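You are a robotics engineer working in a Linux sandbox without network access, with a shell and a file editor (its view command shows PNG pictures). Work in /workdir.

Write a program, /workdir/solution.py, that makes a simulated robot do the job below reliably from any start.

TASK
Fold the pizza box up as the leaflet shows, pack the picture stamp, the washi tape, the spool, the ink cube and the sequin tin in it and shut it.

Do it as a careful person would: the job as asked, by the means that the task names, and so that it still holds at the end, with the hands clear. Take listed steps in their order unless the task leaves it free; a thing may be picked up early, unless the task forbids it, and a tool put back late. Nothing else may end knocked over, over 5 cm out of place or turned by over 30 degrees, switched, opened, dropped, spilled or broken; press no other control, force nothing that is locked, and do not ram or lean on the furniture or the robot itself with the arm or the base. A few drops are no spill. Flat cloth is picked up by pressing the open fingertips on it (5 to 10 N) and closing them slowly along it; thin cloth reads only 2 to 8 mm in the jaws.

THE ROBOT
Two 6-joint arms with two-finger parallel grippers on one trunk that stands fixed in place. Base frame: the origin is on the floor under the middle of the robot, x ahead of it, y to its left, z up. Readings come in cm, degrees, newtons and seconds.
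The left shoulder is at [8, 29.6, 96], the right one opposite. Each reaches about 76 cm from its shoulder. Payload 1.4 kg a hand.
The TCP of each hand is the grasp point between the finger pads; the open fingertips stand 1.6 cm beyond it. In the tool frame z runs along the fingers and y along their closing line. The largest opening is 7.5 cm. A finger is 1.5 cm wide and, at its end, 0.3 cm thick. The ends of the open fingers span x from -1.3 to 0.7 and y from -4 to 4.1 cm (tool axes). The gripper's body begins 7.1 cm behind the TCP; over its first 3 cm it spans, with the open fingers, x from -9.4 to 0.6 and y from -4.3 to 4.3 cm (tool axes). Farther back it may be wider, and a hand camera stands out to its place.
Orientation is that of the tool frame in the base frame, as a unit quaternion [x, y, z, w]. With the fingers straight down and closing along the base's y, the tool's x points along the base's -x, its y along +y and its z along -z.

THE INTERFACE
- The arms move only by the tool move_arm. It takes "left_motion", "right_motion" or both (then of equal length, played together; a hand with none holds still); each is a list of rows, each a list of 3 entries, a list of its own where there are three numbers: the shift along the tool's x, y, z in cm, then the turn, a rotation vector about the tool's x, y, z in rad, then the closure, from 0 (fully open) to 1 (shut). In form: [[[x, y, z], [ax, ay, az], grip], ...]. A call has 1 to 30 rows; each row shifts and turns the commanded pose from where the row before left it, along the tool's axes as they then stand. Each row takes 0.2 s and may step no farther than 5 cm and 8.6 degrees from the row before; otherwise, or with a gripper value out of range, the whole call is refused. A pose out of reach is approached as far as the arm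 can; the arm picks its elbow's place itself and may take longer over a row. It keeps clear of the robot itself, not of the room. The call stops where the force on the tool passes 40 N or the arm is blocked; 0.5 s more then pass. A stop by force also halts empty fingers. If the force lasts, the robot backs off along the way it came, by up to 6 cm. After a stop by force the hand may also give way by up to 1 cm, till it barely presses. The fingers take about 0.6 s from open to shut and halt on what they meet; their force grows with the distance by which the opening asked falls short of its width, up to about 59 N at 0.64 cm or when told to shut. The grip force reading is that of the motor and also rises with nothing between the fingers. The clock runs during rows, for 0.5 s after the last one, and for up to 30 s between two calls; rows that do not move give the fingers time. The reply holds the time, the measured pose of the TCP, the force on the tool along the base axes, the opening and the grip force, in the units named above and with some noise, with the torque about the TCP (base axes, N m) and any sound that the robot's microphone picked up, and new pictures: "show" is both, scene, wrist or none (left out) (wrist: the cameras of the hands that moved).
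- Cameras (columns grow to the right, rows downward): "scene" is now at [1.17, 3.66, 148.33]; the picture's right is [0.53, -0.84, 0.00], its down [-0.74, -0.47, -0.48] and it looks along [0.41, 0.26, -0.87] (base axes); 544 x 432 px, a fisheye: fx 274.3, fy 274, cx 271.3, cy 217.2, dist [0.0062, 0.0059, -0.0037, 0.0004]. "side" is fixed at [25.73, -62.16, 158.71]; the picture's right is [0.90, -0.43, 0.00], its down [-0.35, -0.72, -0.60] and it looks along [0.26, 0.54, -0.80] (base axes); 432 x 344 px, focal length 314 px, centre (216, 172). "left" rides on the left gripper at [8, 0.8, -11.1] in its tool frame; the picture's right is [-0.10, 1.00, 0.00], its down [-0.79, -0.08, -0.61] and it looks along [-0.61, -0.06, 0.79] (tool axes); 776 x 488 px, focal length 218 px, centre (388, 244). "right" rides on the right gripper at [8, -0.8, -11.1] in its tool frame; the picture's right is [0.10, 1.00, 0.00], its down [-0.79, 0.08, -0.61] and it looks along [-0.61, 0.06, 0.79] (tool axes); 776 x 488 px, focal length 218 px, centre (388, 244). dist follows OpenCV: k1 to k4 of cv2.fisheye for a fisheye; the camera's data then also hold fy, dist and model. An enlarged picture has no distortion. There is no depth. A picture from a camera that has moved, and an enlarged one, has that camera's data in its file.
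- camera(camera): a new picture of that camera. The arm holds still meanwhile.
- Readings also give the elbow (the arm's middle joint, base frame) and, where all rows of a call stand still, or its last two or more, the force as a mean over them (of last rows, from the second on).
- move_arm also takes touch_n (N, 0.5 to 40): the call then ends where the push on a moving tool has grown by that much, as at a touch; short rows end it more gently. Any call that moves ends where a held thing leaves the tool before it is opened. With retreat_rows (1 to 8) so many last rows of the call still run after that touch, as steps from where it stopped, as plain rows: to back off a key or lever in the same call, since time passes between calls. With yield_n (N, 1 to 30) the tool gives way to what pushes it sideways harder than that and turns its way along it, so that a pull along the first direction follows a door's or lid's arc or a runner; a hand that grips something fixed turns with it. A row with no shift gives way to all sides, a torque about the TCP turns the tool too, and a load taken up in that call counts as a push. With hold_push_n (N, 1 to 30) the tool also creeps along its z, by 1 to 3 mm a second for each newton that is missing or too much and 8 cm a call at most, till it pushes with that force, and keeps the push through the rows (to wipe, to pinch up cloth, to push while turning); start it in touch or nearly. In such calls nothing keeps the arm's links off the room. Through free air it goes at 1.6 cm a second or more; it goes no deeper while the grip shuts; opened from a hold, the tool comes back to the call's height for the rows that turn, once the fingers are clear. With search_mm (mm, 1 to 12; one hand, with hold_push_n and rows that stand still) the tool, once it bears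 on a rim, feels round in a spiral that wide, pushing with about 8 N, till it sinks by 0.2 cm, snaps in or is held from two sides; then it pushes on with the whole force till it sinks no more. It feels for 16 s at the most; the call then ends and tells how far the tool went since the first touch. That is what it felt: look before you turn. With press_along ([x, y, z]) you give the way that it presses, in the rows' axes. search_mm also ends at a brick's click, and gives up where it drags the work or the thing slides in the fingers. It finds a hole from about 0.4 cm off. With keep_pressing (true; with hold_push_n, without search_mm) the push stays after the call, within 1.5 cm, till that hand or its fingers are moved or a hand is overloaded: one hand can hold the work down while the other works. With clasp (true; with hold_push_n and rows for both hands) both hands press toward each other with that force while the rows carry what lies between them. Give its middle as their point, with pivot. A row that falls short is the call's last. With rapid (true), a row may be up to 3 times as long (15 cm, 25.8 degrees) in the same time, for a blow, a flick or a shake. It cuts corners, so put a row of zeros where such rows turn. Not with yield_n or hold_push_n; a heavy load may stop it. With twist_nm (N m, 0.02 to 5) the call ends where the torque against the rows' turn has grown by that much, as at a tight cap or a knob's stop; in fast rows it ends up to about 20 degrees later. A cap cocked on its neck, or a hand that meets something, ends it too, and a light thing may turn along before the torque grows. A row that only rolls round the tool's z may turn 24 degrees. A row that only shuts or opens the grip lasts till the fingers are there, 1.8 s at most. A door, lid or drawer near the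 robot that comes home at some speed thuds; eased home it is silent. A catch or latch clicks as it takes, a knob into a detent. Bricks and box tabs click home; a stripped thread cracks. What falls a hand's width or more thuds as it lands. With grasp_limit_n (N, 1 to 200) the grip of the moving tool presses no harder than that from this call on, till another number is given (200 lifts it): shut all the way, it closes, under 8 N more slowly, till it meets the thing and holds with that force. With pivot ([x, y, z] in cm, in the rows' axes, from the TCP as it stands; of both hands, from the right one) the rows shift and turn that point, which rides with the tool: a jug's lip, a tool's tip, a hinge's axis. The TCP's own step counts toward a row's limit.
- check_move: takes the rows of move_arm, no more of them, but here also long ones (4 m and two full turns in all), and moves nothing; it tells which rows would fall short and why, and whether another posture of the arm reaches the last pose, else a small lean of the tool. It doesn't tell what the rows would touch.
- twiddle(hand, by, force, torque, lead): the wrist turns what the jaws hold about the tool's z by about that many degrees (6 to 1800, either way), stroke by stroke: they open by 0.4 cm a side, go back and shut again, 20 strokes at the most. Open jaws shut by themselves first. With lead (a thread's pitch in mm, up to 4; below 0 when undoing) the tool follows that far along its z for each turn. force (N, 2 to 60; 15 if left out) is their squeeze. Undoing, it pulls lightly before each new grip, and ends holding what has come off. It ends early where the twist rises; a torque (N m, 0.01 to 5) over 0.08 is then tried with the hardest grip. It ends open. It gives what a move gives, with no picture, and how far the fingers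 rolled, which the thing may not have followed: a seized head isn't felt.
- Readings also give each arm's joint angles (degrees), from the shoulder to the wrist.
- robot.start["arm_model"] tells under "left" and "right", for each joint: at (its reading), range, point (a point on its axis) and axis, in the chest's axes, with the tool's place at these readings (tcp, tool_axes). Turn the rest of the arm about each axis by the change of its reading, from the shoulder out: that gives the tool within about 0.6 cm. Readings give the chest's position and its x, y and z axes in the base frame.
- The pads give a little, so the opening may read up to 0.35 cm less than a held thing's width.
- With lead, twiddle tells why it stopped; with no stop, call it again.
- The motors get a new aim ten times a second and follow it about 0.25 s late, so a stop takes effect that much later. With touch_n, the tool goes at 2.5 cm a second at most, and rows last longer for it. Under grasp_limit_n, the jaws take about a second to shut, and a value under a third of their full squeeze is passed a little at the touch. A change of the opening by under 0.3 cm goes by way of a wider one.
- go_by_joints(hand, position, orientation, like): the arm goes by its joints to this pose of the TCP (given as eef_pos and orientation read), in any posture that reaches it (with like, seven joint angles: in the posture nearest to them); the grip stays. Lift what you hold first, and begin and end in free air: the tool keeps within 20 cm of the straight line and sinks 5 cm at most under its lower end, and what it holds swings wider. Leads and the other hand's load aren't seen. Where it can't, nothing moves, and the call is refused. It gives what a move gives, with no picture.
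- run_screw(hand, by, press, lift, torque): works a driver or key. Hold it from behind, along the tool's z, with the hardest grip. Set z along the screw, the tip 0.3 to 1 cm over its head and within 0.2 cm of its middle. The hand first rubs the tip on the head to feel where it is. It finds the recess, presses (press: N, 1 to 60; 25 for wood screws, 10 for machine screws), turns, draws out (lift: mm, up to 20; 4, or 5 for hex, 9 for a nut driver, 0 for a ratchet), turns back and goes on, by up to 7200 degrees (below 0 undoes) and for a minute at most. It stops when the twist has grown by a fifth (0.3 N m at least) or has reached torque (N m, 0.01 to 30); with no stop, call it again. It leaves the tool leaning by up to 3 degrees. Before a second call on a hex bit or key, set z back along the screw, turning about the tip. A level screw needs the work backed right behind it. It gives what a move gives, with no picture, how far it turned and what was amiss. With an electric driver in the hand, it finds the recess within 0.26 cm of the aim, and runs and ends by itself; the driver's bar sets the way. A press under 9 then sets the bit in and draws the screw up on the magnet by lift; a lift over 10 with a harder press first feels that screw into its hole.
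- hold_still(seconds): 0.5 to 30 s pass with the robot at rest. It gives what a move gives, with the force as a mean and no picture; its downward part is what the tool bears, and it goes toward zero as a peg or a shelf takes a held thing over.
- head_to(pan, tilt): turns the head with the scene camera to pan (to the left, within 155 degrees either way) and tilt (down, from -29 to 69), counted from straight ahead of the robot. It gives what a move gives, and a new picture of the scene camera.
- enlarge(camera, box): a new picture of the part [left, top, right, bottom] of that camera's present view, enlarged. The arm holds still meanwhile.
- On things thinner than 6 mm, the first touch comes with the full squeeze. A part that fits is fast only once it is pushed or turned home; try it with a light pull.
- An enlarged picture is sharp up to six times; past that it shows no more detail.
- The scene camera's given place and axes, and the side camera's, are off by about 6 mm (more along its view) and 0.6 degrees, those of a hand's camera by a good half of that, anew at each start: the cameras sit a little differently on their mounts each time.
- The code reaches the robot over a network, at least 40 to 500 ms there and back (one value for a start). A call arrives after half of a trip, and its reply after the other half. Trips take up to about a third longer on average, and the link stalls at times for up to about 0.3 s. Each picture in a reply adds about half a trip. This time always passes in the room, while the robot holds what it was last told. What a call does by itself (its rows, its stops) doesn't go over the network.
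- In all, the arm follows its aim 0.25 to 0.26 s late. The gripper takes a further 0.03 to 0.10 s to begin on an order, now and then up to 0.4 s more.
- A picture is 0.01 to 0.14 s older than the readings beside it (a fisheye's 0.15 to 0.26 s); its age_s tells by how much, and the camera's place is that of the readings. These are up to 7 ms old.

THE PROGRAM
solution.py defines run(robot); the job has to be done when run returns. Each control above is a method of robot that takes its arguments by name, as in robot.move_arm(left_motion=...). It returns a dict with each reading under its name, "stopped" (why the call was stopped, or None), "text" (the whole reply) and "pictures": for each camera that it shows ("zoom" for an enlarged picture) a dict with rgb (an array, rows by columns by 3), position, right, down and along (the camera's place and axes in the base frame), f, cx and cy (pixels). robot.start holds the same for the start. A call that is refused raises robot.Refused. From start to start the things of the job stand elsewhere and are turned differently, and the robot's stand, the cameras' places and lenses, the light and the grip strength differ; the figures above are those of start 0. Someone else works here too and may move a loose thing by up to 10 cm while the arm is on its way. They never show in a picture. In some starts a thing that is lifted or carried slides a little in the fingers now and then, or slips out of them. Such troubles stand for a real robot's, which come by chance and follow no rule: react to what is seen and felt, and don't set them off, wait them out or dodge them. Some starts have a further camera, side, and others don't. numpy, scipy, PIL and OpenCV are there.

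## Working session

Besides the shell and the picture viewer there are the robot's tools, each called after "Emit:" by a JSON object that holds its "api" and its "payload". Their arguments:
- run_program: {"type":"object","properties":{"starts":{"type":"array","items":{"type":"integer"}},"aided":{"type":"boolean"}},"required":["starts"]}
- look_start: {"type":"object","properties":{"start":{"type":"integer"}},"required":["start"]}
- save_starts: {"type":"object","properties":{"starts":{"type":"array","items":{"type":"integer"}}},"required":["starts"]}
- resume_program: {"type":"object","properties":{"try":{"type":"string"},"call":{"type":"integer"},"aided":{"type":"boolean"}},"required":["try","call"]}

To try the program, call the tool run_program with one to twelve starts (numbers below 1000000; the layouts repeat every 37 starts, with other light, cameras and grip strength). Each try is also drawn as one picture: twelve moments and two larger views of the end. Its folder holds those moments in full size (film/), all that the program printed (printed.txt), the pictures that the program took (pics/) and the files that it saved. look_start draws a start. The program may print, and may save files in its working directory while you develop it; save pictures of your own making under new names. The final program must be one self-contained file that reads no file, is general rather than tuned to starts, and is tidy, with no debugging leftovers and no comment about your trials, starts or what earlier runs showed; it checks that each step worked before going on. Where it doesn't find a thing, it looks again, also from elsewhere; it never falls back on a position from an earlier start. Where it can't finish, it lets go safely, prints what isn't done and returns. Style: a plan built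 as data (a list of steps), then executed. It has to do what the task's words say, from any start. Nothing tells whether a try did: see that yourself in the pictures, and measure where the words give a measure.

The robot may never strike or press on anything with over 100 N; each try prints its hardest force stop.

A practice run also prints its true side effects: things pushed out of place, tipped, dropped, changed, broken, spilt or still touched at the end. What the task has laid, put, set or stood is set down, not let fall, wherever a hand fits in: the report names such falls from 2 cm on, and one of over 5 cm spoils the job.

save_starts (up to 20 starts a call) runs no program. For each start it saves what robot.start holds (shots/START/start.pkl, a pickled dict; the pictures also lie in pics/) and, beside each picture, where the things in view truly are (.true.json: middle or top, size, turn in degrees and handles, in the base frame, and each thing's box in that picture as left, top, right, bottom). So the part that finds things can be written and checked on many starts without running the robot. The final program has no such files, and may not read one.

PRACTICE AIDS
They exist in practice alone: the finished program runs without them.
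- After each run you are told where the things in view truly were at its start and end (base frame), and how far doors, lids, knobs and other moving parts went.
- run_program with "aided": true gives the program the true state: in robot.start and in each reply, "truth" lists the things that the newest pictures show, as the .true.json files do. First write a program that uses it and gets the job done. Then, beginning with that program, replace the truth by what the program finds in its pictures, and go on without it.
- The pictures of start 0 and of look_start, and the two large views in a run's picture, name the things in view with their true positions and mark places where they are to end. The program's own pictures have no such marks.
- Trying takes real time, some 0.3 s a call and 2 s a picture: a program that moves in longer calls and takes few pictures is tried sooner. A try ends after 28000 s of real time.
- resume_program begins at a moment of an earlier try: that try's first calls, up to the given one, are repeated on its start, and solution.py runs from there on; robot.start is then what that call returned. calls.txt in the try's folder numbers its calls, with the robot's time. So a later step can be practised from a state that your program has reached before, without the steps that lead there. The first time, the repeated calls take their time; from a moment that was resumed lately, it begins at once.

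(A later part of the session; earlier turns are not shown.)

```bash
cd /workdir && cat src/c_fit.py
```

```text
# Fitting the box's edges to pictures.


class Sight:
    """A picture made ready for fitting: where it shows card, where the dark robot, and where any edge."""

    def __init__(self, pic, box, room=None):
        self.pic = pic
        self.logs = np.log(cv2.GaussianBlur(pic["rgb"].astype(np.float32), (0, 0), 0.7) + 10)
        warmth, light = self.logs[..., 0] - self.logs[..., 2], self.logs[..., 1]
        on_card = (self.outline(box, pic) > 0) & (warmth > 0.3)
        card, lit = (np.median(warmth[on_card]), np.percentile(light[on_card], 80)) if on_card.any() else (0.55, 5)
        self.brown = np.clip((warmth - card + 0.27) / 0.12, -1, 1)
        dark = ((self.brown < 0) & (light < lit - 0.65)).astype(np.uint8)
        self.free = 1 - cv2.dilate(cv2.erode(dark, np.ones((7, 7))), np.ones((13, 13))).astype(np.float32)
        self.gain = self.brown * self.free
        if room:
            rows, columns = np.indices(warmth.shape)[..., None]
            rays = ray(pic, columns, rows)
            points = pic["position"] + rays * (TABLE - pic["position"][2]) / np.minimum(rays[..., 2:], -1e-3)
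            self.gain[~room.bare(points) & (self.gain > 0)] = 0

    @staticmethod
    def outline(box, camera):
        """The pixels that the box covers."""
        mask = np.zeros(camera["rgb"].shape[:2], np.uint8)
        points = box.carry(np.vstack([MARK_AT + Z * CARD / 2, MARK_AT - Z * CARD / 2]), np.tile(MARK_PANEL, 2))
        uv = (project(camera, points) * 4).round().astype(np.int32)
        ahead = np.where((points - camera["position"]) @ camera["along"] > 1, np.tile(MARK_PANEL, 2), -1)
        for panel in set(ahead) - {-1}:
            cv2.fillConvexPoly(mask, cv2.convexHull(uv[ahead == panel]), 1, shift=2)
        return mask

    def marks(self, box, camera):
        """The edge marks in view: flat place, panel, normal in the picture, weight, and whether card lies beyond."""
        eye, middle = camera["position"], box.carry(MARK_AT, MARK_PANEL)
        face, cut = (((box.carry(MARK_AT + way, MARK_PANEL) - middle) * (eye - middle)).sum(1) for way in (Z, MARK_OUT))
        bend = np.array([0.0] + [box[name] for name in CREASES])[np.maximum(MARK_PANEL, MARK_BEYOND)]
        border, rim = np.sign(face)[:, None] * CARD / 2, MARK_BEYOND < 0
        mitre = np.where(rim, 0, np.tan(np.radians(bend.clip(-90, 90) / 2)))[:, None] * MARK_OUT
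        near, far = rim | (abs(bend) > 25), rim & (cut > 0)
        flat = np.vstack([(MARK_AT + border * (Z - mitre))[near], (MARK_AT - border * Z)[far]])
        out, panel = (np.concatenate([column[near], column[far]]) for column in (MARK_OUT, MARK_PANEL))
        points = box.carry(flat, panel)
        uv, ahead, inward = (project(camera, box.carry(flat + way, panel))
                             for way in (0, 0.1 * np.cross(Z, out), -0.1 * out))
        normal = unit((ahead - uv)[:, ::-1] * (1, -1))
        normal *= np.sign(((uv - inward) * normal).sum(1))[:, None]
        others = np.arange(len(NAMES)) != panel[:, None]
        hidden = ((box.crossings(eye, points, 0.05) < -0.3) & others).any(1)
        beside = points + 0.2 * (normal[:, :1] * camera["right"] + normal[:, 1:] * camera["down"])
        on_card = (~np.isnan(box.crossings(eye, beside, 0.1)) & others).any(1)
        on_card[:near.sum()] |= far[near]
        keep = ~hidden & ((points - eye) @ camera["along"] > 2) & (sample(self.free, uv[None])[0] > 0.99)
        crowd = np.exp(-((uv[keep, None] - uv[keep]) ** 2).sum(-1) / 60).sum(1)
        return flat[keep], panel[keep], normal[keep], 1 / crowd, on_card[keep]

    def profiles(self, uv, normal, on_card, reach):
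        """For each mark and each step along its normal, how much the picture looks like its edge (0 to 1)."""
        steps = np.arange(-reach - 3, reach + 4.0)[:, None]
        lines = [uv[:, None] + steps * normal[:, None] + k * normal[:, None, ::-1] * (1, -1) for k in (-3, -1, 1, 3)]
        logs = np.array([sample(self.logs, line) for line in lines])
        brown, free = (np.mean([sample(image, line) for line in lines], 0) for image in (self.brown, self.free))
        contrast = abs(logs[:, :, 4:-2] - logs[:, :, 2:-4]).max(-1).mean(0)
        edge = contrast ** 3 / (contrast ** 3 + 0.11 ** 3) * (0.75 + 0.25 * np.minimum(1, 2 * contrast))
        before, after = (brown[:, :-6] + brown[:, 1:-5]) / 2, (brown[:, 5:-1] + brown[:, 6:]) / 2
        suits = np.where(on_card[:, None], 0.45 + 0.3 * np.maximum(before, after), 0.5 + 0.3 * before - 0.2 * after)
        return edge * suits * (free[:, 3:-3] > 0.99)

    def evidence(self, box, camera):
        """How well the picture bears the box out: card and edges where it has them count for it, else against."""
        flat, panel, normal, weight, on_card = self.marks(box, camera)
        if len(flat) < 12:
            return -50.0, {}
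        found = self.profiles(project(camera, box.carry(flat, panel)), normal, on_card, 2).max(1)
        match = {NAMES[i]: np.average(found[panel == i] > 0.3, weights=weight[panel == i]) for i in set(panel)}
        match["all"] = np.average(found > 0.3, weights=weight)
        return 2.5 * weight @ (found - 0.33) + self.gain[self.outline(box, camera) > 0].sum() / 120, match


class Fit:
    """The box and the camera's error that explain a picture best, starting from what was known with its doubts."""

    def __init__(self, sight, box, about, error, doubt, loose):
        self.sight, self.base, self.about, self.names = sight, box, about, list(loose)
        self.known = np.r_[error, [box[name] for name in loose]]
        self.doubt = np.maximum(np.r_[doubt, list(loose.values())], 1e-3)
        self.values = self.known.copy()
        self.chance = np.random.default_rng(0)

    def state(self, values):
        return self.base.but(dict(zip(self.names, values[6:]))), shifted(self.sight.pic, self.about, values[:6])

    def surprise(self, values):
        return np.minimum(5 * np.log1p(((values - self.known) / self.doubt) ** 2 / 9), 45 / self.doubt).sum(-1)

    def worth(self, values):
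        return self.sight.evidence(*self.state(values))[0] - self.surprise(values)

    def settle(self, values, spread, without=()):
        """Lets many guesses, spread around the values, slide onto the nearest edges, and returns the best."""
        marks = self.sight.marks(*self.state(values))
        flat, panel, normal, weight, on_card = (column[~np.isin(marks[1], hanging_on(without))] for column in marks)
        if len(flat) < 12:
            return values

        def pixels(guess):
            box, camera = self.state(guess)
            return project(camera, box.carry(flat, panel))

        uv, reach = pixels(values), 60 if spread > 0.5 else 16
        slope = np.array([((pixels(values + 0.01 * e) - uv) * normal).sum(1) / 0.01 for e in np.eye(len(values))])
        profiles = self.sight.profiles(uv, normal, on_card, reach).astype(np.float32)
        peaks = profiles * (profiles >= cv2.dilate(profiles, np.ones((1, 3))))
        steps, rows = np.arange(-reach, reach + 1), np.arange(len(uv))
        pairs = (slope[:, None] * slope).reshape(-1, len(uv))
        guesses = values + spread * self.doubt * self.chance.normal(size=(1500 if spread > 0.5 else 30, len(values)))
        guesses[0] = values
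        for width, count in ((6, 80), (4, 40), (2.5, 12), (1.7, 1)):
            scores = peaks[:, None] * np.exp(-0.5 * ((steps[:, None] - steps) / width) ** 2, dtype=np.float32)
            nearest = scores.argmax(2)
            for move in range(4):
                offsets = (guesses - values) @ slope
                peak = nearest[rows, (offsets + reach + 0.5).clip(0, 2 * reach).astype(int)]
                gaps = steps[peak] - offsets
                pull = weight * peaks[rows, peak] * np.exp(-0.5 * (gaps / width) ** 2)
                if move == 0:
                    best = np.argsort(self.surprise(guesses) - 2.5 * pull.sum(1))[:count]
                    guesses, gaps, pull = guesses[best], gaps[best], pull[best]
                pull *= 2.5 / width ** 2
                matrix = (pull @ pairs.T).reshape(-1, len(values), len(values)) + np.diag(self.doubt ** -2)
                drift = (pull * gaps) @ slope.T - (guesses - self.known) / self.doubt ** 2
                guesses = guesses + np.linalg.solve(matrix, drift[..., None])[..., 0]
        return guesses[0]

    def scan(self, values, name, low, high):
        """The values with that angle of one crease which is worth most. The inner wall bends along with the top."""
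        way = np.r_[np.zeros(6), [key == name or (name, key) == ("top", "inner") for key in self.names]]
        angles = np.arange(low, high, {"back": 1.2, "lid": 1.5, "front": 2.5, "top": 2.0}.get(name, 3.5))
        return max([values, *(np.where(way, angle, values) for angle in angles)], key=self.worth)

    def roam(self, shift, swivel):
        """Seeks a box that may have moved far, and goes on from the likeliest place."""
        def covered(guess):
            return self.sight.gain[self.sight.outline(*self.state(guess)) > 0].sum()

        spread = np.r_[np.zeros(6), [{"x": shift, "y": shift, "yaw": swivel}.get(key, 0) for key in self.names]]
        guesses = [self.values] * 6
        for narrow in (1.0, 0.5, 0.25):
            more = np.repeat(guesses, 25, 0)
            guesses = sorted([*guesses, *(more + narrow * spread * self.chance.normal(size=more.shape))], key=covered)[-6:]
        settled = []
        for self.known in guesses:
            settled.append(self.settle(self.settle(self.known, 1.0), 1.0))
        self.values = max(settled, key=lambda guess: self.sight.evidence(*self.state(guess))[0])
        self.known = np.where(spread, self.values, self.known)

    def solve(self, spans):
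        """Finds the place first, then each crease that may lie anywhere in a span, then all together."""
        values = self.settle(self.values, 1.0, spans)
        chained = any(PANELS[name][0] in spans for name in spans)
        for name in CREASES * (1 + chained):
            if name in spans:
                values = self.scan(values, name, *spans[name])
        self.values = self.settle(self.settle(values, 0.3), 0.1)
        box, camera = self.state(self.values)
        return box, self.values[:6], self.sight.evidence(box, camera)[1]
```

```bash
cd /workdir && cat src/d_arm.py src/e_reach.py
```

```text
# The arms. A pose is that of the point midway between the fingertips.

TIP = vec(0, 0, 1.6)
CAMERA = vec(8.5, 0, -13)
WIDEST = 7.5
JOINTS = [0, 1, 3, 4, 5, 6]
STIFFNESS = vec(250, 280, 300, 20, 17, 12)  # N m per radian


class Trouble(Exception):
    """A step could not be done."""


def hand_turn(yaw, lean=0.0, lean_to=0.0):
    """Fingers down and the hand's back facing yaw, then leant so that the tips lead toward lean_to."""
    return spin(np.cross(toward(lean_to), Z) * lean) @ spin(Z * yaw) @ DOWN


class Arm:
    """One arm: its kinematics, its last command, and how far it truly lies from its readings."""

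    def __init__(self, name, start):
        model = start["arm_model"][name]
        self.name = name
        self.zero, self.range, self.axes = (np.array(model[k])[JOINTS] for k in ("at", "range", "axis"))
        self.pivots = np.array(model["point"])[JOINTS] + start["chest position"]
        self.zero_turn = Rotation.from_matrix(np.array(model["tool_axes"]).T).as_matrix()
        self.zero_tip = np.array(model["tcp"]) + start["chest position"] + self.zero_turn @ TIP
        wrist = self.pivots[5] + self.axes[5] * ((self.pivots[4] - self.pivots[5]) @ self.axes[5])
        self.wrist = (wrist - self.zero_tip) @ self.zero_turn
        self.links = np.diff(np.vstack([self.pivots[:4], wrist]) @ (toward(self.bearing(wrist)) + 1j * Z))
        self.zero_posture = self.posture(self.zero_tip, self.zero_turn)
        self.signs = np.sign(wrap(self.posture(*self.forward(self.zero + 1)[:2]) - self.zero_posture))
        self.error = np.zeros(6)
        self.mount = np.zeros(3)
        self.read(start)
        self.command = (self.tip, self.turn, self.width)

    def read(self, reply):
        self.turn = Rotation.from_quat(reply[self.name + "_orientation"]).as_matrix()
        self.tip = reply[self.name + "_eef_pos"] + self.turn @ TIP
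        self.width = reply[self.name + "_width"]
        self.squeeze = reply[self.name + "_grasp_force"]
        self.force = np.array(reply[self.name + "_contact_force"])
        self.joints = np.array(reply[self.name + "_joint angles"])[JOINTS]

    def true(self, tip, turn):
        return tip + self.error[:3], spin(self.error[3:]) @ turn

    def as_read(self, tip, turn):
        return tip - self.error[:3], spin(-self.error[3:]) @ turn

    def bearing(self, point):
        return heading(point - self.pivots[0])

    def forward(self, joints):
        turn, shift, pivots, axes = np.eye(3), np.zeros(3), [], []
        for pivot, axis, change in zip(self.pivots, self.axes, joints - self.zero):
            pivots.append(turn @ pivot + shift)
            axes.append(turn @ axis)
            step = spin(axes[-1] * change)
            turn, shift = step @ turn, step @ (shift - pivots[-1]) + pivots[-1]
        return turn @ self.zero_tip + shift, turn @ self.zero_turn, np.array(pivots), np.array(axes)

    def posture(self, tip, turn):
        """The six angles that the links make at given poses; nan where these are out of reach."""
        wrist = tip + turn @ self.wrist - self.pivots[0]
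        out = unit(wrist * (1, 1, 0))
        across, fingers = np.cross(Z, out), turn[..., 2]
        hand = np.angle((fingers * out).sum(-1) + 1j * fingers[..., 2])
        shoulder, upper, fore, last = self.links
        span = (wrist * out).sum(-1) + 1j * wrist[..., 2] - shoulder - abs(last) * np.exp(1j * hand)
        bend = (abs(span) ** 2 - abs(upper) ** 2 - abs(fore) ** 2) / (2 * abs(upper * fore))
        elbow = -np.arccos(np.where(abs(bend) < 1, bend, np.nan))
        rise = np.angle(span / (abs(upper) + abs(fore) * np.exp(1j * np.nan_to_num(elbow))))
        axle = np.cross(fingers, across)
        roll = np.arctan2((axle * turn[..., 1]).sum(-1), (axle * turn[..., 0]).sum(-1))
        return np.degrees(np.stack([np.arctan2(out[..., 1], out[..., 0]), rise, elbow, hand - rise - elbow,
                                    np.arcsin((fingers * across).sum(-1).clip(-1, 1)), roll], -1))

    def solve(self, tip, turn):
        """Joint angles for poses, and their least distance from a limit (below 0: out of reach)."""
        middle = self.range.mean(1)
        joints = middle + wrap(self.zero + self.signs * (self.posture(tip, turn) - self.zero_posture) - middle)
        margin = (self.range[:, 1] - middle - abs(joints - middle) - (0, 0, 15, 0, 0, 0)).min(-1)
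        from_trunk = np.minimum((tip + turn @ self.wrist)[..., 0] - 23, (tip + turn @ CAMERA)[..., 0] - 19)
        return joints, np.nan_to_num(np.minimum(margin, 8 * from_trunk), nan=-60.0)

    def raised(self, pose, height):
        """The pose lifted to at least this height, leant outward as far as the wrist needs for that."""
        tip = pose[0] + Z * max(0, height - pose[0][2])
        turns = [spin(np.cross(toward(self.bearing(tip)), Z) * lean) @ pose[1] for lean in range(0, 50, 7)]
        return tip, next((turn for turn in turns if self.solve(*self.as_read(tip, turn))[1] > 1), pose[1]), pose[2]

    def pressing(self, pose, force, point=None):
        """The pose to command so that the soft arm rests at the given one, pushing at a point."""
        tip, turn, width = pose
        joints, margin = self.solve(tip, turn)
        _, _, pivots, axes = self.forward(joints if margin > -20 else self.joints)
        give = np.cross(axes, (tip if point is None else point) - pivots) @ force / 100 / STIFFNESS
        return tip + give @ np.cross(axes, tip - pivots), spin(np.degrees(give @ axes)) @ turn, width

    def view(self, pic):
        return dict(pic, position=pic["position"] + self.turn @ self.mount)


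def find_mount(arm, pic):
    """How far the hand's camera sits from its given place, from where the open fingertips show."""
    grey = cv2.GaussianBlur(pic["rgb"].max(2), (0, 0), 1.2)
    scale = pic["f"] / 14.6
    corners = [arm.tip + arm.turn @ vec(0.55, y, -0.05) for y in (-3.92, 3.92)]
    rays = []
    for corner in corners:
        u, v = project(pic, corner)
        left, top = max(0, int(u - 1.2 * scale)), max(0, int(v - 1.2 * scale))
        patch = grey[top:int(v + 1.6 * scale), left:int(u + 1.2 * scale)]
        dark = patch < (np.percentile(patch, 3) + np.percentile(patch, 65)) / 2
        _, labels, stats, _ = cv2.connectedComponentsWithStats(
            cv2.morphologyEx(dark.astype(np.uint8), cv2.MORPH_OPEN, np.ones((5, 5))))
        if len(stats) < 2:
            return None
        rows, columns = np.nonzero(labels == 1 + stats[1:, 4].argmax())
        rays.append(ray(pic, left + columns[rows < rows.min() + 0.08 * scale].mean(), top + rows.min() - 1))
    depths = np.linalg.lstsq(np.c_[-rays[0], rays[1]], corners[1] - corners[0], rcond=None)[0]
    eyes = [corner - depth * r for corner, depth, r in zip(corners, depths, rays)]
    mount = arm.turn.T @ (np.mean(eyes, 0) - pic["position"])
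    return mount if np.linalg.norm(eyes[0] - eyes[1]) < 0.2 and np.linalg.norm(mount) < 1.5 else None


class Body:
    """The robot's moves, in true poses."""

    def __init__(self, robot):
        self.robot = robot
        self.left, self.right = self.arms = [Arm(name, robot.start) for name in ("left", "right")]
        self.reply = robot.start
        self.carrying = False
        self.clicks = 0

    def note(self, reply):
        self.reply = reply
        self.clicks += str(reply.get("heard")).count("click")
        for arm in self.arms:
            arm.read(reply)

    def move_both(self, paths, pace=3.0, swing=8.0, **options):
        """Moves arms through their lists of (tip, turn, opening), pace cm and swing degrees to a row."""
        rows, passed = {arm: [] for arm in paths}, {arm: [] for arm in paths}
        for poses in zip(*paths.values()):
            goals = {arm: (*arm.as_read(tip, turn), width) for arm, (tip, turn, width) in zip(paths, poses)}
            legs = {arm: (goal[0] - arm.command[0], unspin(arm.command[1].T @ goal[1])) for arm, goal in goals.items()}
            count = int(max(max(np.linalg.norm(s) / pace, np.linalg.norm(t) / swing) for s, t in legs.values())) + 1
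            for arm, (shift, turning) in legs.items():
                tip, turn, width = arm.command
                step = spin(turning / count)
                for opening in np.linspace(width, goals[arm][2], count + 1)[1:]:
                    rows[arm].append([(turn.T @ shift / count + TIP - step @ TIP).tolist(),
                                      np.radians(turning / count).tolist(),
                                      float(np.clip(1 - opening / WIDEST, 0, 1))])
                    tip, turn = tip + shift / count, turn @ step
                    passed[arm].append((*arm.true(tip, turn), opening))
                arm.command = goals[arm]
        for first in range(0, max(map(len, rows.values())), 30):
            self.note(self.robot.move_arm(
                **{arm.name + "_motion": rows[arm][first:first + 30] for arm in rows}, **options))
            if self.reply["stopped"] or "out of reach" in self.reply["text"]:
                for arm in rows:
                    arm.command = (arm.tip, arm.turn, arm.command[2])
                slipped = re.search(r"row (\d+).*held thing", self.reply["stopped"] or "")
                if slipped and not self.carrying:
                    rest = {arm: poses[min(first + int(slipped[1]), len(poses) - 1):] for arm, poses in passed.items()}
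                    for arm in rows:
                        arm.command = (arm.tip, arm.turn, rest[arm][0][2])
                    return self.move_both(rest, **options)
                return False
        return True

    def move(self, arm, *poses, **options):
        return self.move_both({arm: poses}, **options)

    def wait(self, seconds):
        self.note(self.robot.hold_still(seconds=seconds))

    def hold_down(self, arm, force):
        """Has an arm press straight down from where it is, and go on so until it is moved."""
        tip, turn, width = arm.command
        self.move(arm, *[(*arm.true(tip, turn), width)] * 10, hold_push_n=force, press_along=(-turn[2]).tolist(),
                  keep_pressing=True)
        arm.command = (arm.tip, arm.turn, width)

    def bear_down(self, arm, poses, force):
        """Presses at one pose after the other, until the push is felt."""
        for pose in poses:
            if not self.move(arm, arm.pressing(pose, force), pace=0.4) or arm.force[2] > -0.9 * force[2]:
                break

    def travel(self, arm, pose, height=TABLE + 9):
        """Goes up to a safe height, over by the joints' own way, and down to the pose."""
        here = (*arm.true(*arm.command[:2]), arm.command[2])
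        rise, drop = arm.raised(here, height), arm.raised(pose, height)
        (first, ok), (last, _) = (arm.solve(*arm.as_read(*end[:2])) for end in (rise, drop))
        first = first if ok > -5 else arm.joints
        way = []
        for share in np.linspace(0, 1, int(np.nan_to_num(np.abs(last - first).max()) / 24) + 2)[1:-1]:
            way.append(arm.raised((*arm.true(*arm.forward(first + share * (last - first))[:2]), pose[2]), height))
        arrived = self.move(arm, rise, *way, drop, pose, pace=4.5)
        if np.linalg.norm(arm.tip - arm.command[0]) > 0.6 or np.linalg.norm(unspin(arm.turn.T @ arm.command[1])) > 2:
            arm.command = (arm.tip, arm.turn, arm.command[2])
            arrived = self.move(arm, pose)
        return arrived


# What can be reached, and where the box has to stand for it.

HAND_CORNERS = np.array([(x, s * y, -h) for x, y, h in ((0, 4.2, 0), (-9.7, 5, 8.2), (0.6, 6, 7.5), (10, 3, 12),
                                                        (-4.5, 4, 22)) for s in (1, -1)], float)

HAND_BALLS = np.array([(0, 0, -2.5, 3.8), (-3, 0, -10, 6.5), (8, 0, -13.5, 3.8), (-4.6, 0, -18, 7.6), (-6, 0, -25, 7)])

# One way to do a task: its settings, its poses for a box at the origin, the ways in which the other hand may
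# steady the box meanwhile (None if it need not), and the arms that may take it.
Way = namedtuple("Way", "key poses cost rests arms", defaults=[None, ("left", "right")])


def hand_gap(poses, other):
    """The least gap between a hand at any of the poses and the other hand."""
    balls = np.array([tip + HAND_BALLS[:, :3] @ turn.T for tip, turn, _ in (other, *poses)])
    radii = HAND_BALLS[:, 3]
    return (np.linalg.norm(balls[1:, :, None] - balls[0], axis=-1) - radii[:, None] - radii).min()


def clashes(points, pose):
    """How many of the points lie in the hand."""
    tip, turn, width = pose
    x, y, z = ((points - tip) @ turn).T
    y, h = abs(y), -z
    beyond_pad = y - width / 2
    finger = (h > 0) & (h < 8.7) & (x > -0.9 - 0.87 * h) & (x < 0.9) & (beyond_pad > 0) & (beyond_pad < 0.6 + 0.27 * h)
    palm = (h > 8.0) & (h < 21) & (x > -10) & (x < 1.5) & (y < 5.2)
    camera = (h > 11.3) & (h < 17) & (x > 0) & (x < 10.7) & (y < 3.5)
    return int((finger | palm | camera).sum())


def raised_edges(box, *but):
    points = box.carry(MARK_AT, MARK_PANEL)
    return points[(points[:, 2] > TABLE + 1) & ~np.isin(MARK_PANEL, [NAMES.index(name) for name in but])]


def place_of(box):
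    return vec(box["x"], box["y"], box["yaw"])


def placed(box, place):
    return box.but(dict(zip(("x", "y", "yaw"), place)))


def spread(places, points):
    """The turn of each place, and the points as they lie for a box at each place."""
    turns = Rotation.from_rotvec(np.radians(places[:, 2:]) * Z).as_matrix()
    return turns, points @ turns.transpose(0, 2, 1) + (places * (1, 1, 0))[:, None]


class Room:
    """The free strip of the table, from its near edge to what stands behind, and the goods board in it."""

    def __init__(self, near, far, board):
        self.near, self.far, self.board = near, far, board

    def off_board(self, points):
        x, y, yaw = self.board
        return (abs(((points - (x, y, 0)) @ spin(Z * yaw))[..., :2]) - BOARD / 2).max(-1)

    def bare(self, points):
        """Whether nothing but the table and the box can show at these points."""
        return (points[..., 0] > self.near + 2) & (self.off_board(points) > 2)

    def box_room(self, box, places):
        """The least clearance of the box at each place, from the table's edge too."""
        corners = np.vstack([np.c_[PANELS[name][3], np.zeros(len(PANELS[name][3]))] @ turn.T + shift
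                             for name, (turn, shift) in box.frames().items()])
        _, points = spread(places, np.vstack([(0, 0, 0), (0, 6, 0), corners, box.carry(MARK_AT, MARK_PANEL)[::8]]))
        x, y = points[..., 0], points[..., 1]
        return np.min([x[:, :2].min(1) - self.near - 5, self.far - x.max(1), x.min(1) - 15, 68 - abs(y).max(1),
                       self.off_board(points).min(1)], 0)

    def reach(self, arm, poses, places):
        """For each place of the box, the margin in degrees with which the arm can take all the poses."""
        tips, turns, _ = (np.array(column) for column in zip(*poses))
        spins, at = spread(places, tips)
        margin = arm.solve(*arm.as_read(at, spins[:, None] @ turns))[1].min(1)
        good = margin > -5
        if good.any():
            corners = (tips[:, None] + HAND_CORNERS @ turns.transpose(0, 2, 1)).reshape(-1, 3)
            height = corners[:, 2] - TABLE
            points = spread(places[good], corners)[1]
            room = np.minimum(self.far + 0.3 * height - points[..., 0], np.maximum(self.off_board(points), height - 4))
            on_table = np.where(tips[:, 2] < TABLE + 3.2, at[good, :, 0] - self.near + 2, np.inf)
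            margin[good] = np.min([margin[good], 8 * room.min(1), 8 * on_table.min(1)], 0)
        return margin

    def options(self, arms, ways, places):
        """Yields each arm, way and rest of the other hand, with its margin at each place, less a share of its cost."""
        known = {}
        for (arm, other), way in product((arms, arms[::-1]), ways):
            if arm.name not in way.arms:
                continue
            margin = self.reach(arm, way.poses, places) - way.cost / 3
            if way.rests is None:
                yield margin, arm, way, None
            for rest in way.rests if way.rests and margin.max() > 0 else ():
                if (other, rest.key) not in known:
                    known[other, rest.key] = self.reach(other, rest.poses, places) - rest.cost / 3
                between = heading(way.poses[0][0] - rest.poses[0][0]) + places[:, 2]
                uncrossed = 68 - abs(wrap(between - heading(arm.pivots[0] - other.pivots[0])))
                yield np.minimum(np.minimum(margin, known[other, rest.key]), uncrossed), arm, way, rest

    def best_reach(self, arms, ways, places):
        best = np.full(len(places), -60.0)
        for margin, *_ in self.options(arms, ways, places):
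            best = np.maximum(best, margin)
        return best

    def choose(self, arms, ways, place, resting=None):
        """The arm, way and rest that suit best where the box stands; None if none will do."""
        def effort(arm, way):
            if resting and resting[:2] == (arm, way.key):
                return -3
            spins, tips = spread(place[None], way.poses[0][0][None])
            journey = abs(arm.solve(tips[0, 0], spins[0] @ way.poses[0][1])[0] - arm.joints).sum()
            return 0.7 * way.cost + np.nan_to_num(journey) ** 0.5 / 2

        scored = [(min(margin[0], 9) - effort(arm, way) - (effort(arms[arm is arms[0]], rest) if rest else 0),
                   arm, way, rest) for margin, arm, way, rest in self.options(arms, ways, place[None]) if margin[0] > 0]
        return max(scored, key=lambda option: option[0])[1:] if scored else None

    def better_place(self, arms, box, wanted, needed, later):
        """A place that suits one of the wanted lists of ways, and many others; with the arm and hold to get there."""
        here, origin = place_of(box), placed(box, (0, 0, 0))
        moves = np.array(list(product(range(-22, 23, 2), range(-36, 37, 3), range(-110, 111, 10))), float)
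        moves = moves[self.box_room(origin, here + moves) > 1.5]
        if needed:
            moves = moves[self.best_reach(arms, needed, here + moves) > 4]
        margins = np.array([self.best_reach(arms, ways, here + moves) for ways in wanted])
        moves, margins = moves[margins.max(0) > 3], margins[:, margins.max(0) > 3]
        if not len(moves):
            return None
        worth = margins.max(0).clip(0, 12) + margins.clip(0, 9).sum(0)
        worth -= 0.15 * np.hypot(*moves[:, :2].T) + 0.08 * abs(moves[:, 2])
        served = margins.min(0) > 3
        for ways in later:
            worth += served * 0.6 * self.best_reach(arms, ways, here + moves).clip(0, 9)
        shares = np.linspace(0, 1, 5)
        least = min(0.5, self.box_room(origin, here[None])[0] - 0.5)
        free = np.all([self.box_room(origin, here + share * moves) > least for share in np.linspace(0, 1, 9)], 0)
        order = np.argsort(-worth[free])[:400]
        order = np.union1d(order, np.flatnonzero(moves[free, 2] == 0))
        moves, worth = moves[free][order], worth[free][order]
        options = []
        for way, arm in product(holds(origin) if len(moves) else [], arms):
            if self.reach(arm, way.poses, here[None])[0] > 2:
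                margin = np.min([self.reach(arm, way.poses, here + share * moves) for share in shares], 0)
                able = (margin > 2) & ((way.key[0] != "press") | (moves[:, 2] == 0))
                total = np.where(able, worth + 0.3 * margin.clip(0, 10) - 0.3 * way.cost, -np.inf)
                if able.any():
                    options.append((total.max(), arm, way, here + moves[total.argmax()]))
        return max(options, key=lambda option: option[0])[1:] if options else None


class Pinch:
    """Poses of a hand whose jaws close across a crease that lies on the table.

    Places are given outward from the crease and up from the card; a roll lifts the outer finger.
    """

    def __init__(self, box, name, station, flip, pitch, roll):
        _, at, out, _ = PANELS[name]
        self.roll = roll
        self.out = box.way(*out)
        self.along = np.cross(Z, self.out)
        self.crease = box.point(at[0], at[1], CARD + 0.6 * abs(sin(pitch))) + self.along * station
        self.upright = hand_turn(heading(self.out) + 90 * flip) @ spin(-Y * pitch)

    def inner(self, x, z, roll=0.0, width=WIDEST):
        """The pose with the inner fingertip at this place."""
        turn = spin(-self.along * roll)
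        tip = self.crease + self.out * x + Z * (z + 0.3 * max(0, sin(roll))) + turn @ self.out * width / 2
        return tip, turn @ self.upright, width

    def outer(self, x, z, roll=0.0, width=WIDEST):
        return self.inner(x - width * cos(roll), z - width * sin(roll), roll, width)

    def middle(self, x, z, roll=0.0, width=WIDEST):
        return self.inner(x - width / 2 * cos(roll), z - width / 2 * sin(roll), roll, width)

    def place(self, point):
        return (point - self.crease) @ self.out, point[2] - TABLE - CARD


def pinch_ways(box, name, stations, poses, but, pitches=(0, 15, 28), rolls=(0,)):
    """The ways to work across a crease; poses(pinch) are those that count, and the panels in but may be touched."""
    edges, ways = raised_edges(box, *but), []
    for key in product(stations, (1, -1), pitches, rolls):
        taken = poses(Pinch(box, name, *key))
        cost = 0.5 * abs(key[0]) + 0.1 * (key[2] + abs(key[3]))
        ways.append(Way(key, taken, cost + max(clashes(edges, pose) for pose in taken)))
    return ways


def presses(box, spots, width=5.0, leans=(0, 22, 36)):
    """The ways to press a flat panel to the table with the open fingertips. Poses: over it, on it."""
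    edges, ways = raised_edges(box), []
    for (x, y), yaw, lean in product(spots, range(0, 360, 45), leans):
        poses = [(box.point(x, y, z + 0.6 * sin(lean)), hand_turn(yaw, lean, yaw), width) for z in (7, CARD)]
        if not clashes(edges, poses[1]):
            ways.append(Way(("press", x, y, yaw, lean), poses, 0.1 * lean + 0.2 * abs(x)))
    return ways


def clamps(box, pitches):
    """The ways to hold the box by an upright wall. Poses: over it, on it."""
    ways = []
    for name in ("right side", "left side", "front"):
        angle, middle = box[name], 0.33 * (name == "front")
        if 70 < angle < 100 and (name != "front" or box["top"] > 85):
            def poses(pinch):
                return [pinch.middle(r * cos(angle) - middle, r * sin(angle), angle - 90, 3.4) for r in (7.5, 3.2)]
            ways += [way._replace(key=(name, *way.key))
                     for way in pinch_ways(box, name, (-3, 0, 3), poses, (name, "top", "inner"), pitches)]
    return ways


def steadied(ways, rests, until=None):
    """The ways, each with those rests of the other hand that keep clear of its poses, up to the given one."""
    return [way._replace(rests=[rest for rest in rests if hand_gap(way.poses[:until], rest.poses[1]) > 0.5])
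            for way in ways]


def holds(box):
    """The ways to move the box: to press on a flat panel and slide it, or to carry it by a wall."""
    slides = presses(box, ((0, 0), (0, 22), (5, 0), (-5, 0)), 2.0, (0, 25)) if box["top"] < 45 else []
    return [way._replace(cost=way.cost + 6) for way in slides] + clamps(box, (0, 25))
```

```bash
cd /workdir && cat src/f_fold.py
```

```text
# The tasks of folding.

PAUSE = 5  # rows in a second


def springs_back(angle):
    """Where a crease comes to rest after it was held at this angle."""
    return max(0.0, 0.6 * (angle - 10))


class Task:
    """Tells the ways to do it, makes one attempt, and tells whether it is done."""

    attempts = 4

    def next_ways(self, box):
        """Ways of which one should be within reach too before this task is begun."""
        return None


class Fold(Task):
    """Bends a panel up until it rests at least at the given angle.

    The inner finger holds the card down beside the crease while the outer one lifts the panel's edge,
    a little more in each attempt, and at last lays it over so that it springs back upright.
    """

    attempts = 12
    PRESS = 23

    def __init__(self, name, depth, least, over, stations=(-4, -2, 0, 2, 4)):
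        self.name, self.depth, self.least, self.over, self.stations = name, depth, least, over, stations
        self.held = 9

    def angle(self, box):
        return box[self.name]

    def done(self, job):
        return self.angle(job.box) >= self.least

    def edge(self, box):
        """How far out and up the panel's edge lies."""
        return self.depth * cos(self.angle(box)), self.depth * sin(self.angle(box))

    def hover(self, box, pinch):
        x, z = self.edge(box)
        return pinch.outer(x + 0.7, max(z + 2, 4))

    def ways(self, box):
        def poses(pinch):
            first = [pinch.outer(self.depth + 0.6, 0, -8)] if self.angle(box) < 5 else []
            middle = [pinch.inner(-2, 0), pinch.inner(-2, 0, 30, 6)] if self.angle(box) < 48 else []
            last = [] if self.over is None else [pinch.inner(-4.5, 0), pinch.inner(-5, 0, 24, 3)]
            return [self.hover(box, pinch), *first, *middle, *last]
        return pinch_ways(box, self.name, self.stations, poses, (self.name,))

    def attempt(self, job, arm, key):
        self.body, self.arm, self.pinch = job.body, arm, Pinch(job.box, self.name, *key)
        angle = self.angle(job.box)
        self.body.move(arm, self.hover(job.box, self.pinch))
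        inset, roll, reached = self.bite() if angle < 5 else self.lift(*self.edge(job.box))
        self.body.move(arm, self.press(inset, roll, (arm.width + WIDEST) / 2, 15, WIDEST),
                       self.press(inset, 0.75 * roll, WIDEST, 12), self.press(inset, 0.5 * roll, WIDEST, 6),
                       self.pinch.inner(-inset, 1))
        job.expect({self.name: max(angle, springs_back(reached))})

    def press(self, inset, roll, width, force=PRESS, squeeze_to=None):
        """The pose that presses the inner finger on the card, inset from the crease."""
        tip, turn, _ = self.pinch.inner(-inset, 0, roll, width)
        return self.arm.pressing((tip, turn, width if squeeze_to is None else squeeze_to), -Z * force,
                                 self.pinch.crease - self.pinch.out * inset)

    def bite(self):
        """Butts the outer finger against the edge of the flat panel, squeezes and rolls."""
        arm, pinch, move, depth = self.arm, self.pinch, self.body.move, self.depth

        def finger():
            return pinch.place(arm.true(arm.tip, arm.turn)[0])[0] + WIDEST / 2 * cos(8)

        aim, low = depth - 1.1, -CARD - 0.05
        move(arm, pinch.outer(depth + 0.6, 1, -8))
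        move(arm, pinch.outer(depth + 0.6, low, -8), pinch.outer(aim, low, -8), pace=0.7)
        for _ in range(2):
            if finger() > depth - 0.15:
                aim -= finger() - depth + 0.5
                move(arm, pinch.outer(aim, low - 0.05, -8))
        inset, tight = WIDEST - 0.1 - finger(), depth - 0.5
        move(arm, self.press(inset, -3, WIDEST, 27), swing=2)
        move(arm, *[self.press(inset, -3, WIDEST, 27, tight)] * 4, grasp_limit_n=18)
        inset -= (WIDEST - arm.width) / 2
        move(arm, *[self.press(inset, roll, arm.width, 27, tight) for roll in (-1, 1, 3)],
             *[self.press(inset, 25, arm.width - 0.5, 27, tight)] * 2 * PAUSE, swing=3)
        return inset, 25, 33

    def lift(self, x, z):
        """Takes the raised edge at (x, z) on the outer finger and rolls it up, or over once it will slide."""
        arm, pinch, move = self.arm, self.pinch, self.body.move
        inset = min(self.depth + 0.5, WIDEST - 0.55 - x)

        def steep(roll):
            return np.degrees(np.arcsin(min(1, (z + inset * sin(roll)) / self.depth)))

        def rolled(roll):
            width = self.depth * cos(steep(roll)) + inset * cos(roll)
            return self.press(inset, roll, width, squeeze_to=min(6.05, width - 0.55))

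        down = [pinch.inner(-inset, 1), pinch.inner(-inset, 0.3), self.press(inset, 0, WIDEST, 12),
                self.press(inset, 0, WIDEST)]
        if steep(0) > 48:
            move(arm, *down, self.press(inset, 12, WIDEST), swing=3, grasp_limit_n=14)
            return self.lay_over(inset, 20)
        move(arm, *down, *[self.press(inset, 0, 7, squeeze_to=6.4)] * 3, grasp_limit_n=11)
        if arm.squeeze > 4:
            inset += arm.width - 7
        roll = next((roll for roll in (22, 26) if steep(roll) > 56), 30)
        slides = steep(roll) > 53
        move(arm, *map(rolled, (3, 10, 20)), *[rolled(roll)] * (1 if slides else 3 * PAUSE), swing=4)
        if slides:
            return self.lay_over(inset, min(20, roll + steep(roll) - 66))
        return inset, roll, roll + steep(roll)

    def lay_over(self, inset, roll):
        """Closes the jaws so that the outer finger lays the panel over, and holds it there while the crease sets."""
        arm, move = self.arm, self.body.move
        opening = min(arm.command[2], 6.9)
        move(arm, self.press(inset, roll, arm.width, squeeze_to=opening), swing=5)
        reached = min(self.over, 111 + np.degrees(np.arcsin(min(1, inset * cos(24) / self.depth))))
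        radius, lead = min(2.6, 0.55 * inset), 0.8
        width = max(1.3, inset + radius * cos(reached) - 0.3)
        last = min(24, np.degrees(np.arctan2(radius * sin(reached), width)))
        count = int(max(0, opening - width) / 0.5) + 2
        closing = zip(np.linspace(roll, 24, count)[1:], np.linspace(opening, min(width, opening), count)[1:])
        move(arm, *[self.press(inset + lead, r, w + 0.4, squeeze_to=w) for r, w in closing],
             *[self.press(inset + lead, last, width + 0.4, squeeze_to=min(width, opening))] * self.held * PAUSE,
             swing=3, grasp_limit_n=14)
        if reached == self.over:
            self.held = min(20, 2 * self.held + 2)
        return inset, last, reached


ON_LID = [(x, y) for x in (-4, 0, 4) for y in (18, 27)]
ON_FRONT = [(x, -15.8) for x in (-4, 0, 4)]


class PressSide(Task):
    """Presses a raised side far over by its edge, so that it springs back to upright and no farther."""

    attempts = 4

    def __init__(self, name):
        self.name, self.force = name, 19

    def done(self, job):
        return job.box[self.name] >= 86

    @staticmethod
    def on_arc(pinch, angle, radius=4.2):
        return pinch.outer(radius * cos(angle) + CARD / 2, radius * sin(angle), pinch.roll, 3.5)

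    def ways(self, box):
        def poses(pinch):
            return [pinch.outer(3, 8, pinch.roll), *(self.on_arc(pinch, angle) for angle in (55, 150))]
        ways = pinch_ways(box, self.name, (-3, 0, 3), poses, (self.name,), rolls=(0, 18))
        return steadied(ways, presses(box, ON_LID + ON_FRONT))

    def attempt(self, job, arm, key):
        body, pinch, start = job.body, Pinch(job.box, self.name, *key), job.box[self.name] - 18
        beside = self.on_arc(pinch, start)
        body.move(arm, (beside[0] + 3 * Z, *beside[1:]), beside, grasp_limit_n=200)
        body.move(arm, *(self.on_arc(pinch, angle) for angle in np.linspace(start, 125, 7)), pace=0.8)
        body.bear_down(arm, [self.on_arc(pinch, angle) for angle in range(142, 166, 3)], -self.force * (Z + 0.35 * pinch.out))
        body.wait(10)
        body.move(arm, *(self.on_arc(pinch, angle) for angle in np.linspace(150, 72, 7)), pace=0.8)
        job.expect({self.name: 88})
        self.force += 3


class TurnEar(Task):
    """Holds an ear from above and twists it in past the square, while the other hand steadies the box.

    An ear that is in already is held near its end, so that the finger leaves room to twist it farther.
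    """

    attempts = 5

    def __init__(self, name, least):
        self.name, self.least = name, least
        self.side, self.at, self.out, _ = PANELS[name]

    def done(self, job):
        return job.box[self.name] > self.least

    def sweep(self, box):
        return (box[self.name], 163) if box[self.name] > 66 else (max(-4, box[self.name]), 138)

    def grip(self, box, flip, angle, rise=0.0, width=0.0):
        turned = box.but({self.name: angle, self.side: 88})
        radius, z = (4.7, 3.0) if box[self.name] > 66 else (4.3 if flip else 2.6, 2.4)
        x, y = np.sign(self.at[0]) * (8.15 + z + rise), self.at[1] + self.out[1] * radius
        yaw = heading(turned.way(*self.out, self.name)) + 180 * flip
        return turned.point(x, y, CARD / 2, self.name), hand_turn(yaw), width

    def ways(self, box):
        angles = np.linspace(*self.sweep(box), 5)
        ways = [Way(flip, [self.grip(box, flip, angles[0], 5, 4), *(self.grip(box, flip, a) for a in angles)], 2 * flip)
                for flip in (0, 1)]
        return steadied(ways, presses(box, ON_LID + ON_FRONT * int(box["front"] < 5)))

    def attempt(self, job, arm, flip):
        box, move = job.box, job.body.move
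        start, over = self.sweep(box)
        rest = springs_back(over)
        move(arm, *(self.grip(box, flip, start, *how) for how in ((5, 4), (0, 4), (0, 0))), grasp_limit_n=200)
        angles = [*np.arange(start, over, 8), *[over] * 4 * PAUSE, *np.linspace(over, rest, 9)]
        move(arm, *(self.grip(box, flip, angle) for angle in angles), swing=8.4)
        move(arm, *(self.grip(box, flip, rest, *how) for how in ((0, 0), (0, 2.5), (5, 2.5))))
        job.expect({self.name: rest})


FRONT_PARTS = ("front", "top", "inner")


class RaiseFront(Task):
    """Slips a finger under the edge of the inner wall and swings the whole front up against the ears."""

    name = "front wall"
    attempts = 5

    def done(self, job):
        return job.box["front"] > 42

    @staticmethod
    def on_arc(pinch, angle, radius):
        return pinch.outer(radius * cos(angle), radius * sin(angle) - CARD, min(-10, 0.4 * angle - 35))

    def ways(self, box):
        def poses(pinch):
            x, z = pinch.place(box.point(0, -19.35, 0, "inner"))
            return [pinch.outer(x + 1, z + 4, -35), *(self.on_arc(pinch, a, r) for a, r in ((0, 11.7), (50, 9.4), (95, 9.4)))]
        return steadied(pinch_ways(box, "front", (-3, 0, 3), poses, FRONT_PARTS), presses(box, ON_LID))

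    def attempt(self, job, arm, key):
        box, move, pinch = job.box, job.body.move, Pinch(job.box, "front", *key)
        x, z = pinch.place(box.point(0, -19.35, 0, "inner"))
        low = max(-CARD + 0.1, z - 1.6)
        move(arm, pinch.outer(x + 1, z + 2, -35), pinch.outer(x + 1, low, -35), pinch.outer(x - 1.3, low, -35), pace=0.7)
        first, radius = heading((x - 1.3, low + CARD)), np.hypot(x, z) - 1.4
        angles = [*np.linspace(first, 97, 24)[1:], *[97] * 6 * PAUSE, *np.linspace(97, 50, 8)]
        move(arm, *(self.on_arc(pinch, angle, radius) for angle in angles))
        move(arm, self.on_arc(pinch, 42, 11), self.on_arc(pinch, 52, 14))
        job.expect({"front": 54})


class RollIn(Task):
    """Rolls the inner wall down over the ears, and in a second attempt presses its tabs into their slots.

    For that the fingers pinch the double wall near one end, and the hand tips back till its body bears on the ridge.
    """

    name = "inner wall"
    attempts = 7

    def done(self, job):
        return job.body.clicks > 0

    @staticmethod
    def rolled(box):
        return box["top"] + box["inner"] > 160

    @staticmethod
    def astride(box, flip, pitch, z, width):
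        return Pinch(box, "front", -5.5 * flip, flip, pitch, 0).middle(-0.35, z, 0, width)

    def next_ways(self, box):
        return [Way(flip, [self.astride(box, flip, *how) for how in ((-5, 10, WIDEST), (-12, 0.6, 1), (-30, 0.6, 1))], 0)
                for flip in (1, -1)]

    def ways(self, box):
        def poses(pinch):
            x, z = pinch.place(box.point(0, -19.35, 0, "inner"))
            return [pinch.middle(0, 13.5), pinch.inner(x + 1.6, z + 2, -20, 5), pinch.inner(-4.5, 6, -20, 5),
                    pinch.inner(-1, 2, 0, 1)]
        if self.rolled(box):
            return self.next_ways(box)
        ears = ("left front ear", "right front ear")
        return steadied(pinch_ways(box, "front", (-1, 0, 1), poses, FRONT_PARTS + ears), presses(box, ON_LID))

    def attempt(self, job, arm, key):
        (self.seat if self.rolled(job.box) else self.roll)(job, arm, key)

    def roll(self, job, arm, key):
        box, move, pinch = job.box, job.body.move, Pinch(job.box, "front", *key)

        def on_wall(front, fold, radius, gap=0.0):
            top = min(93, 0.72 * fold)
            bent = box.but({"front": front, "top": top, "inner": fold - top})
            return pinch.place(bent.point(0, -14.44 - radius, -gap, "inner"))

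        def pushing(front, fold, radius=2.5, gap=0.0):
            x, z = on_wall(front, fold, radius, gap)
            return pinch.inner(x + 0.3, z, -20, 5.2)

        def clasping(fold):
            x, z = on_wall(88, fold, 2.8)
            roll = np.interp(fold, (125, 155), (-20, 0))
            return pinch.inner(x, z, roll, (np.interp(fold, (130, 155), (1.3, 0.5)) - x) / cos(roll))

        front, fold = box["front"], box["top"] + box["inner"]
        stages = [(np.interp(f, (50, 90), (94, 82)), f) for f in np.linspace(min(fold + 10, 122), 132, 10)]
        move(arm, pushing(front, fold, 2.5 + 4.5 * (fold < 60), 1 + 2 * (fold >= 60)), pushing(front, fold, gap=1),
             pace=1.5, grasp_limit_n=200)
        move(arm, *(pushing(*stage) for stage in np.linspace((front, fold), stages[0], 6)), pace=0.8)
        move(arm, *(pushing(*stage) for stage in stages), *map(clasping, (140, 150)), pinch.middle(-1.3, 0.3, 0, 3.4),
             pace=0.4)
        for width in (2.9, 2.4, 2.0, 1.6, 1.2):
            move(arm, *[pinch.middle(CARD / 2 - width / 2, 0.2, 0, width)] * 3)
        job.body.wait(8)
        move(arm, *[pinch.middle(-0.4, 0.2, 0, width) for width in (1.6, 1.6, 2.2, 2.2)], pinch.middle(-0.4, 7, 0, 2.2),
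             pace=1.5)
        job.expect({**LOCKED, "top": 70, "inner": 107})

    def seat(self, job, arm, flip):
        body, box = job.body, job.box
        body.move(arm, self.astride(box, flip, -12, 7, 3), self.astride(box, flip, -12, 0.4, 3),
                  *[self.astride(box, flip, -12, 0.4, 1.3)] * 4, pace=1, grasp_limit_n=200)
        body.move(arm, *[self.astride(box, flip, -12, 0.5, 0)] * PAUSE, self.astride(box, flip, -18, 0.6, 0), swing=3,
                  grasp_limit_n=12)
        for pitch in range(-21, -38, -2):
            if not body.move(arm, *[self.astride(box, flip, pitch, 0.6, 0)] * 3) or arm.force[2] > 26:
                break
        body.move(arm, self.astride(box, flip, -12, 0.6, 0), *[self.astride(box, flip, -12, 0.6, 2.4)] * 4,
                  self.astride(box, flip, -12, 7, 2.4), pace=1, swing=4)
        job.expect(LOCKED if body.clicks else {})


LOCKED = {name: 90.0 for name in ("front", "top", "inner", "left side", "right side", "left front ear",
                                  "right front ear")}
```

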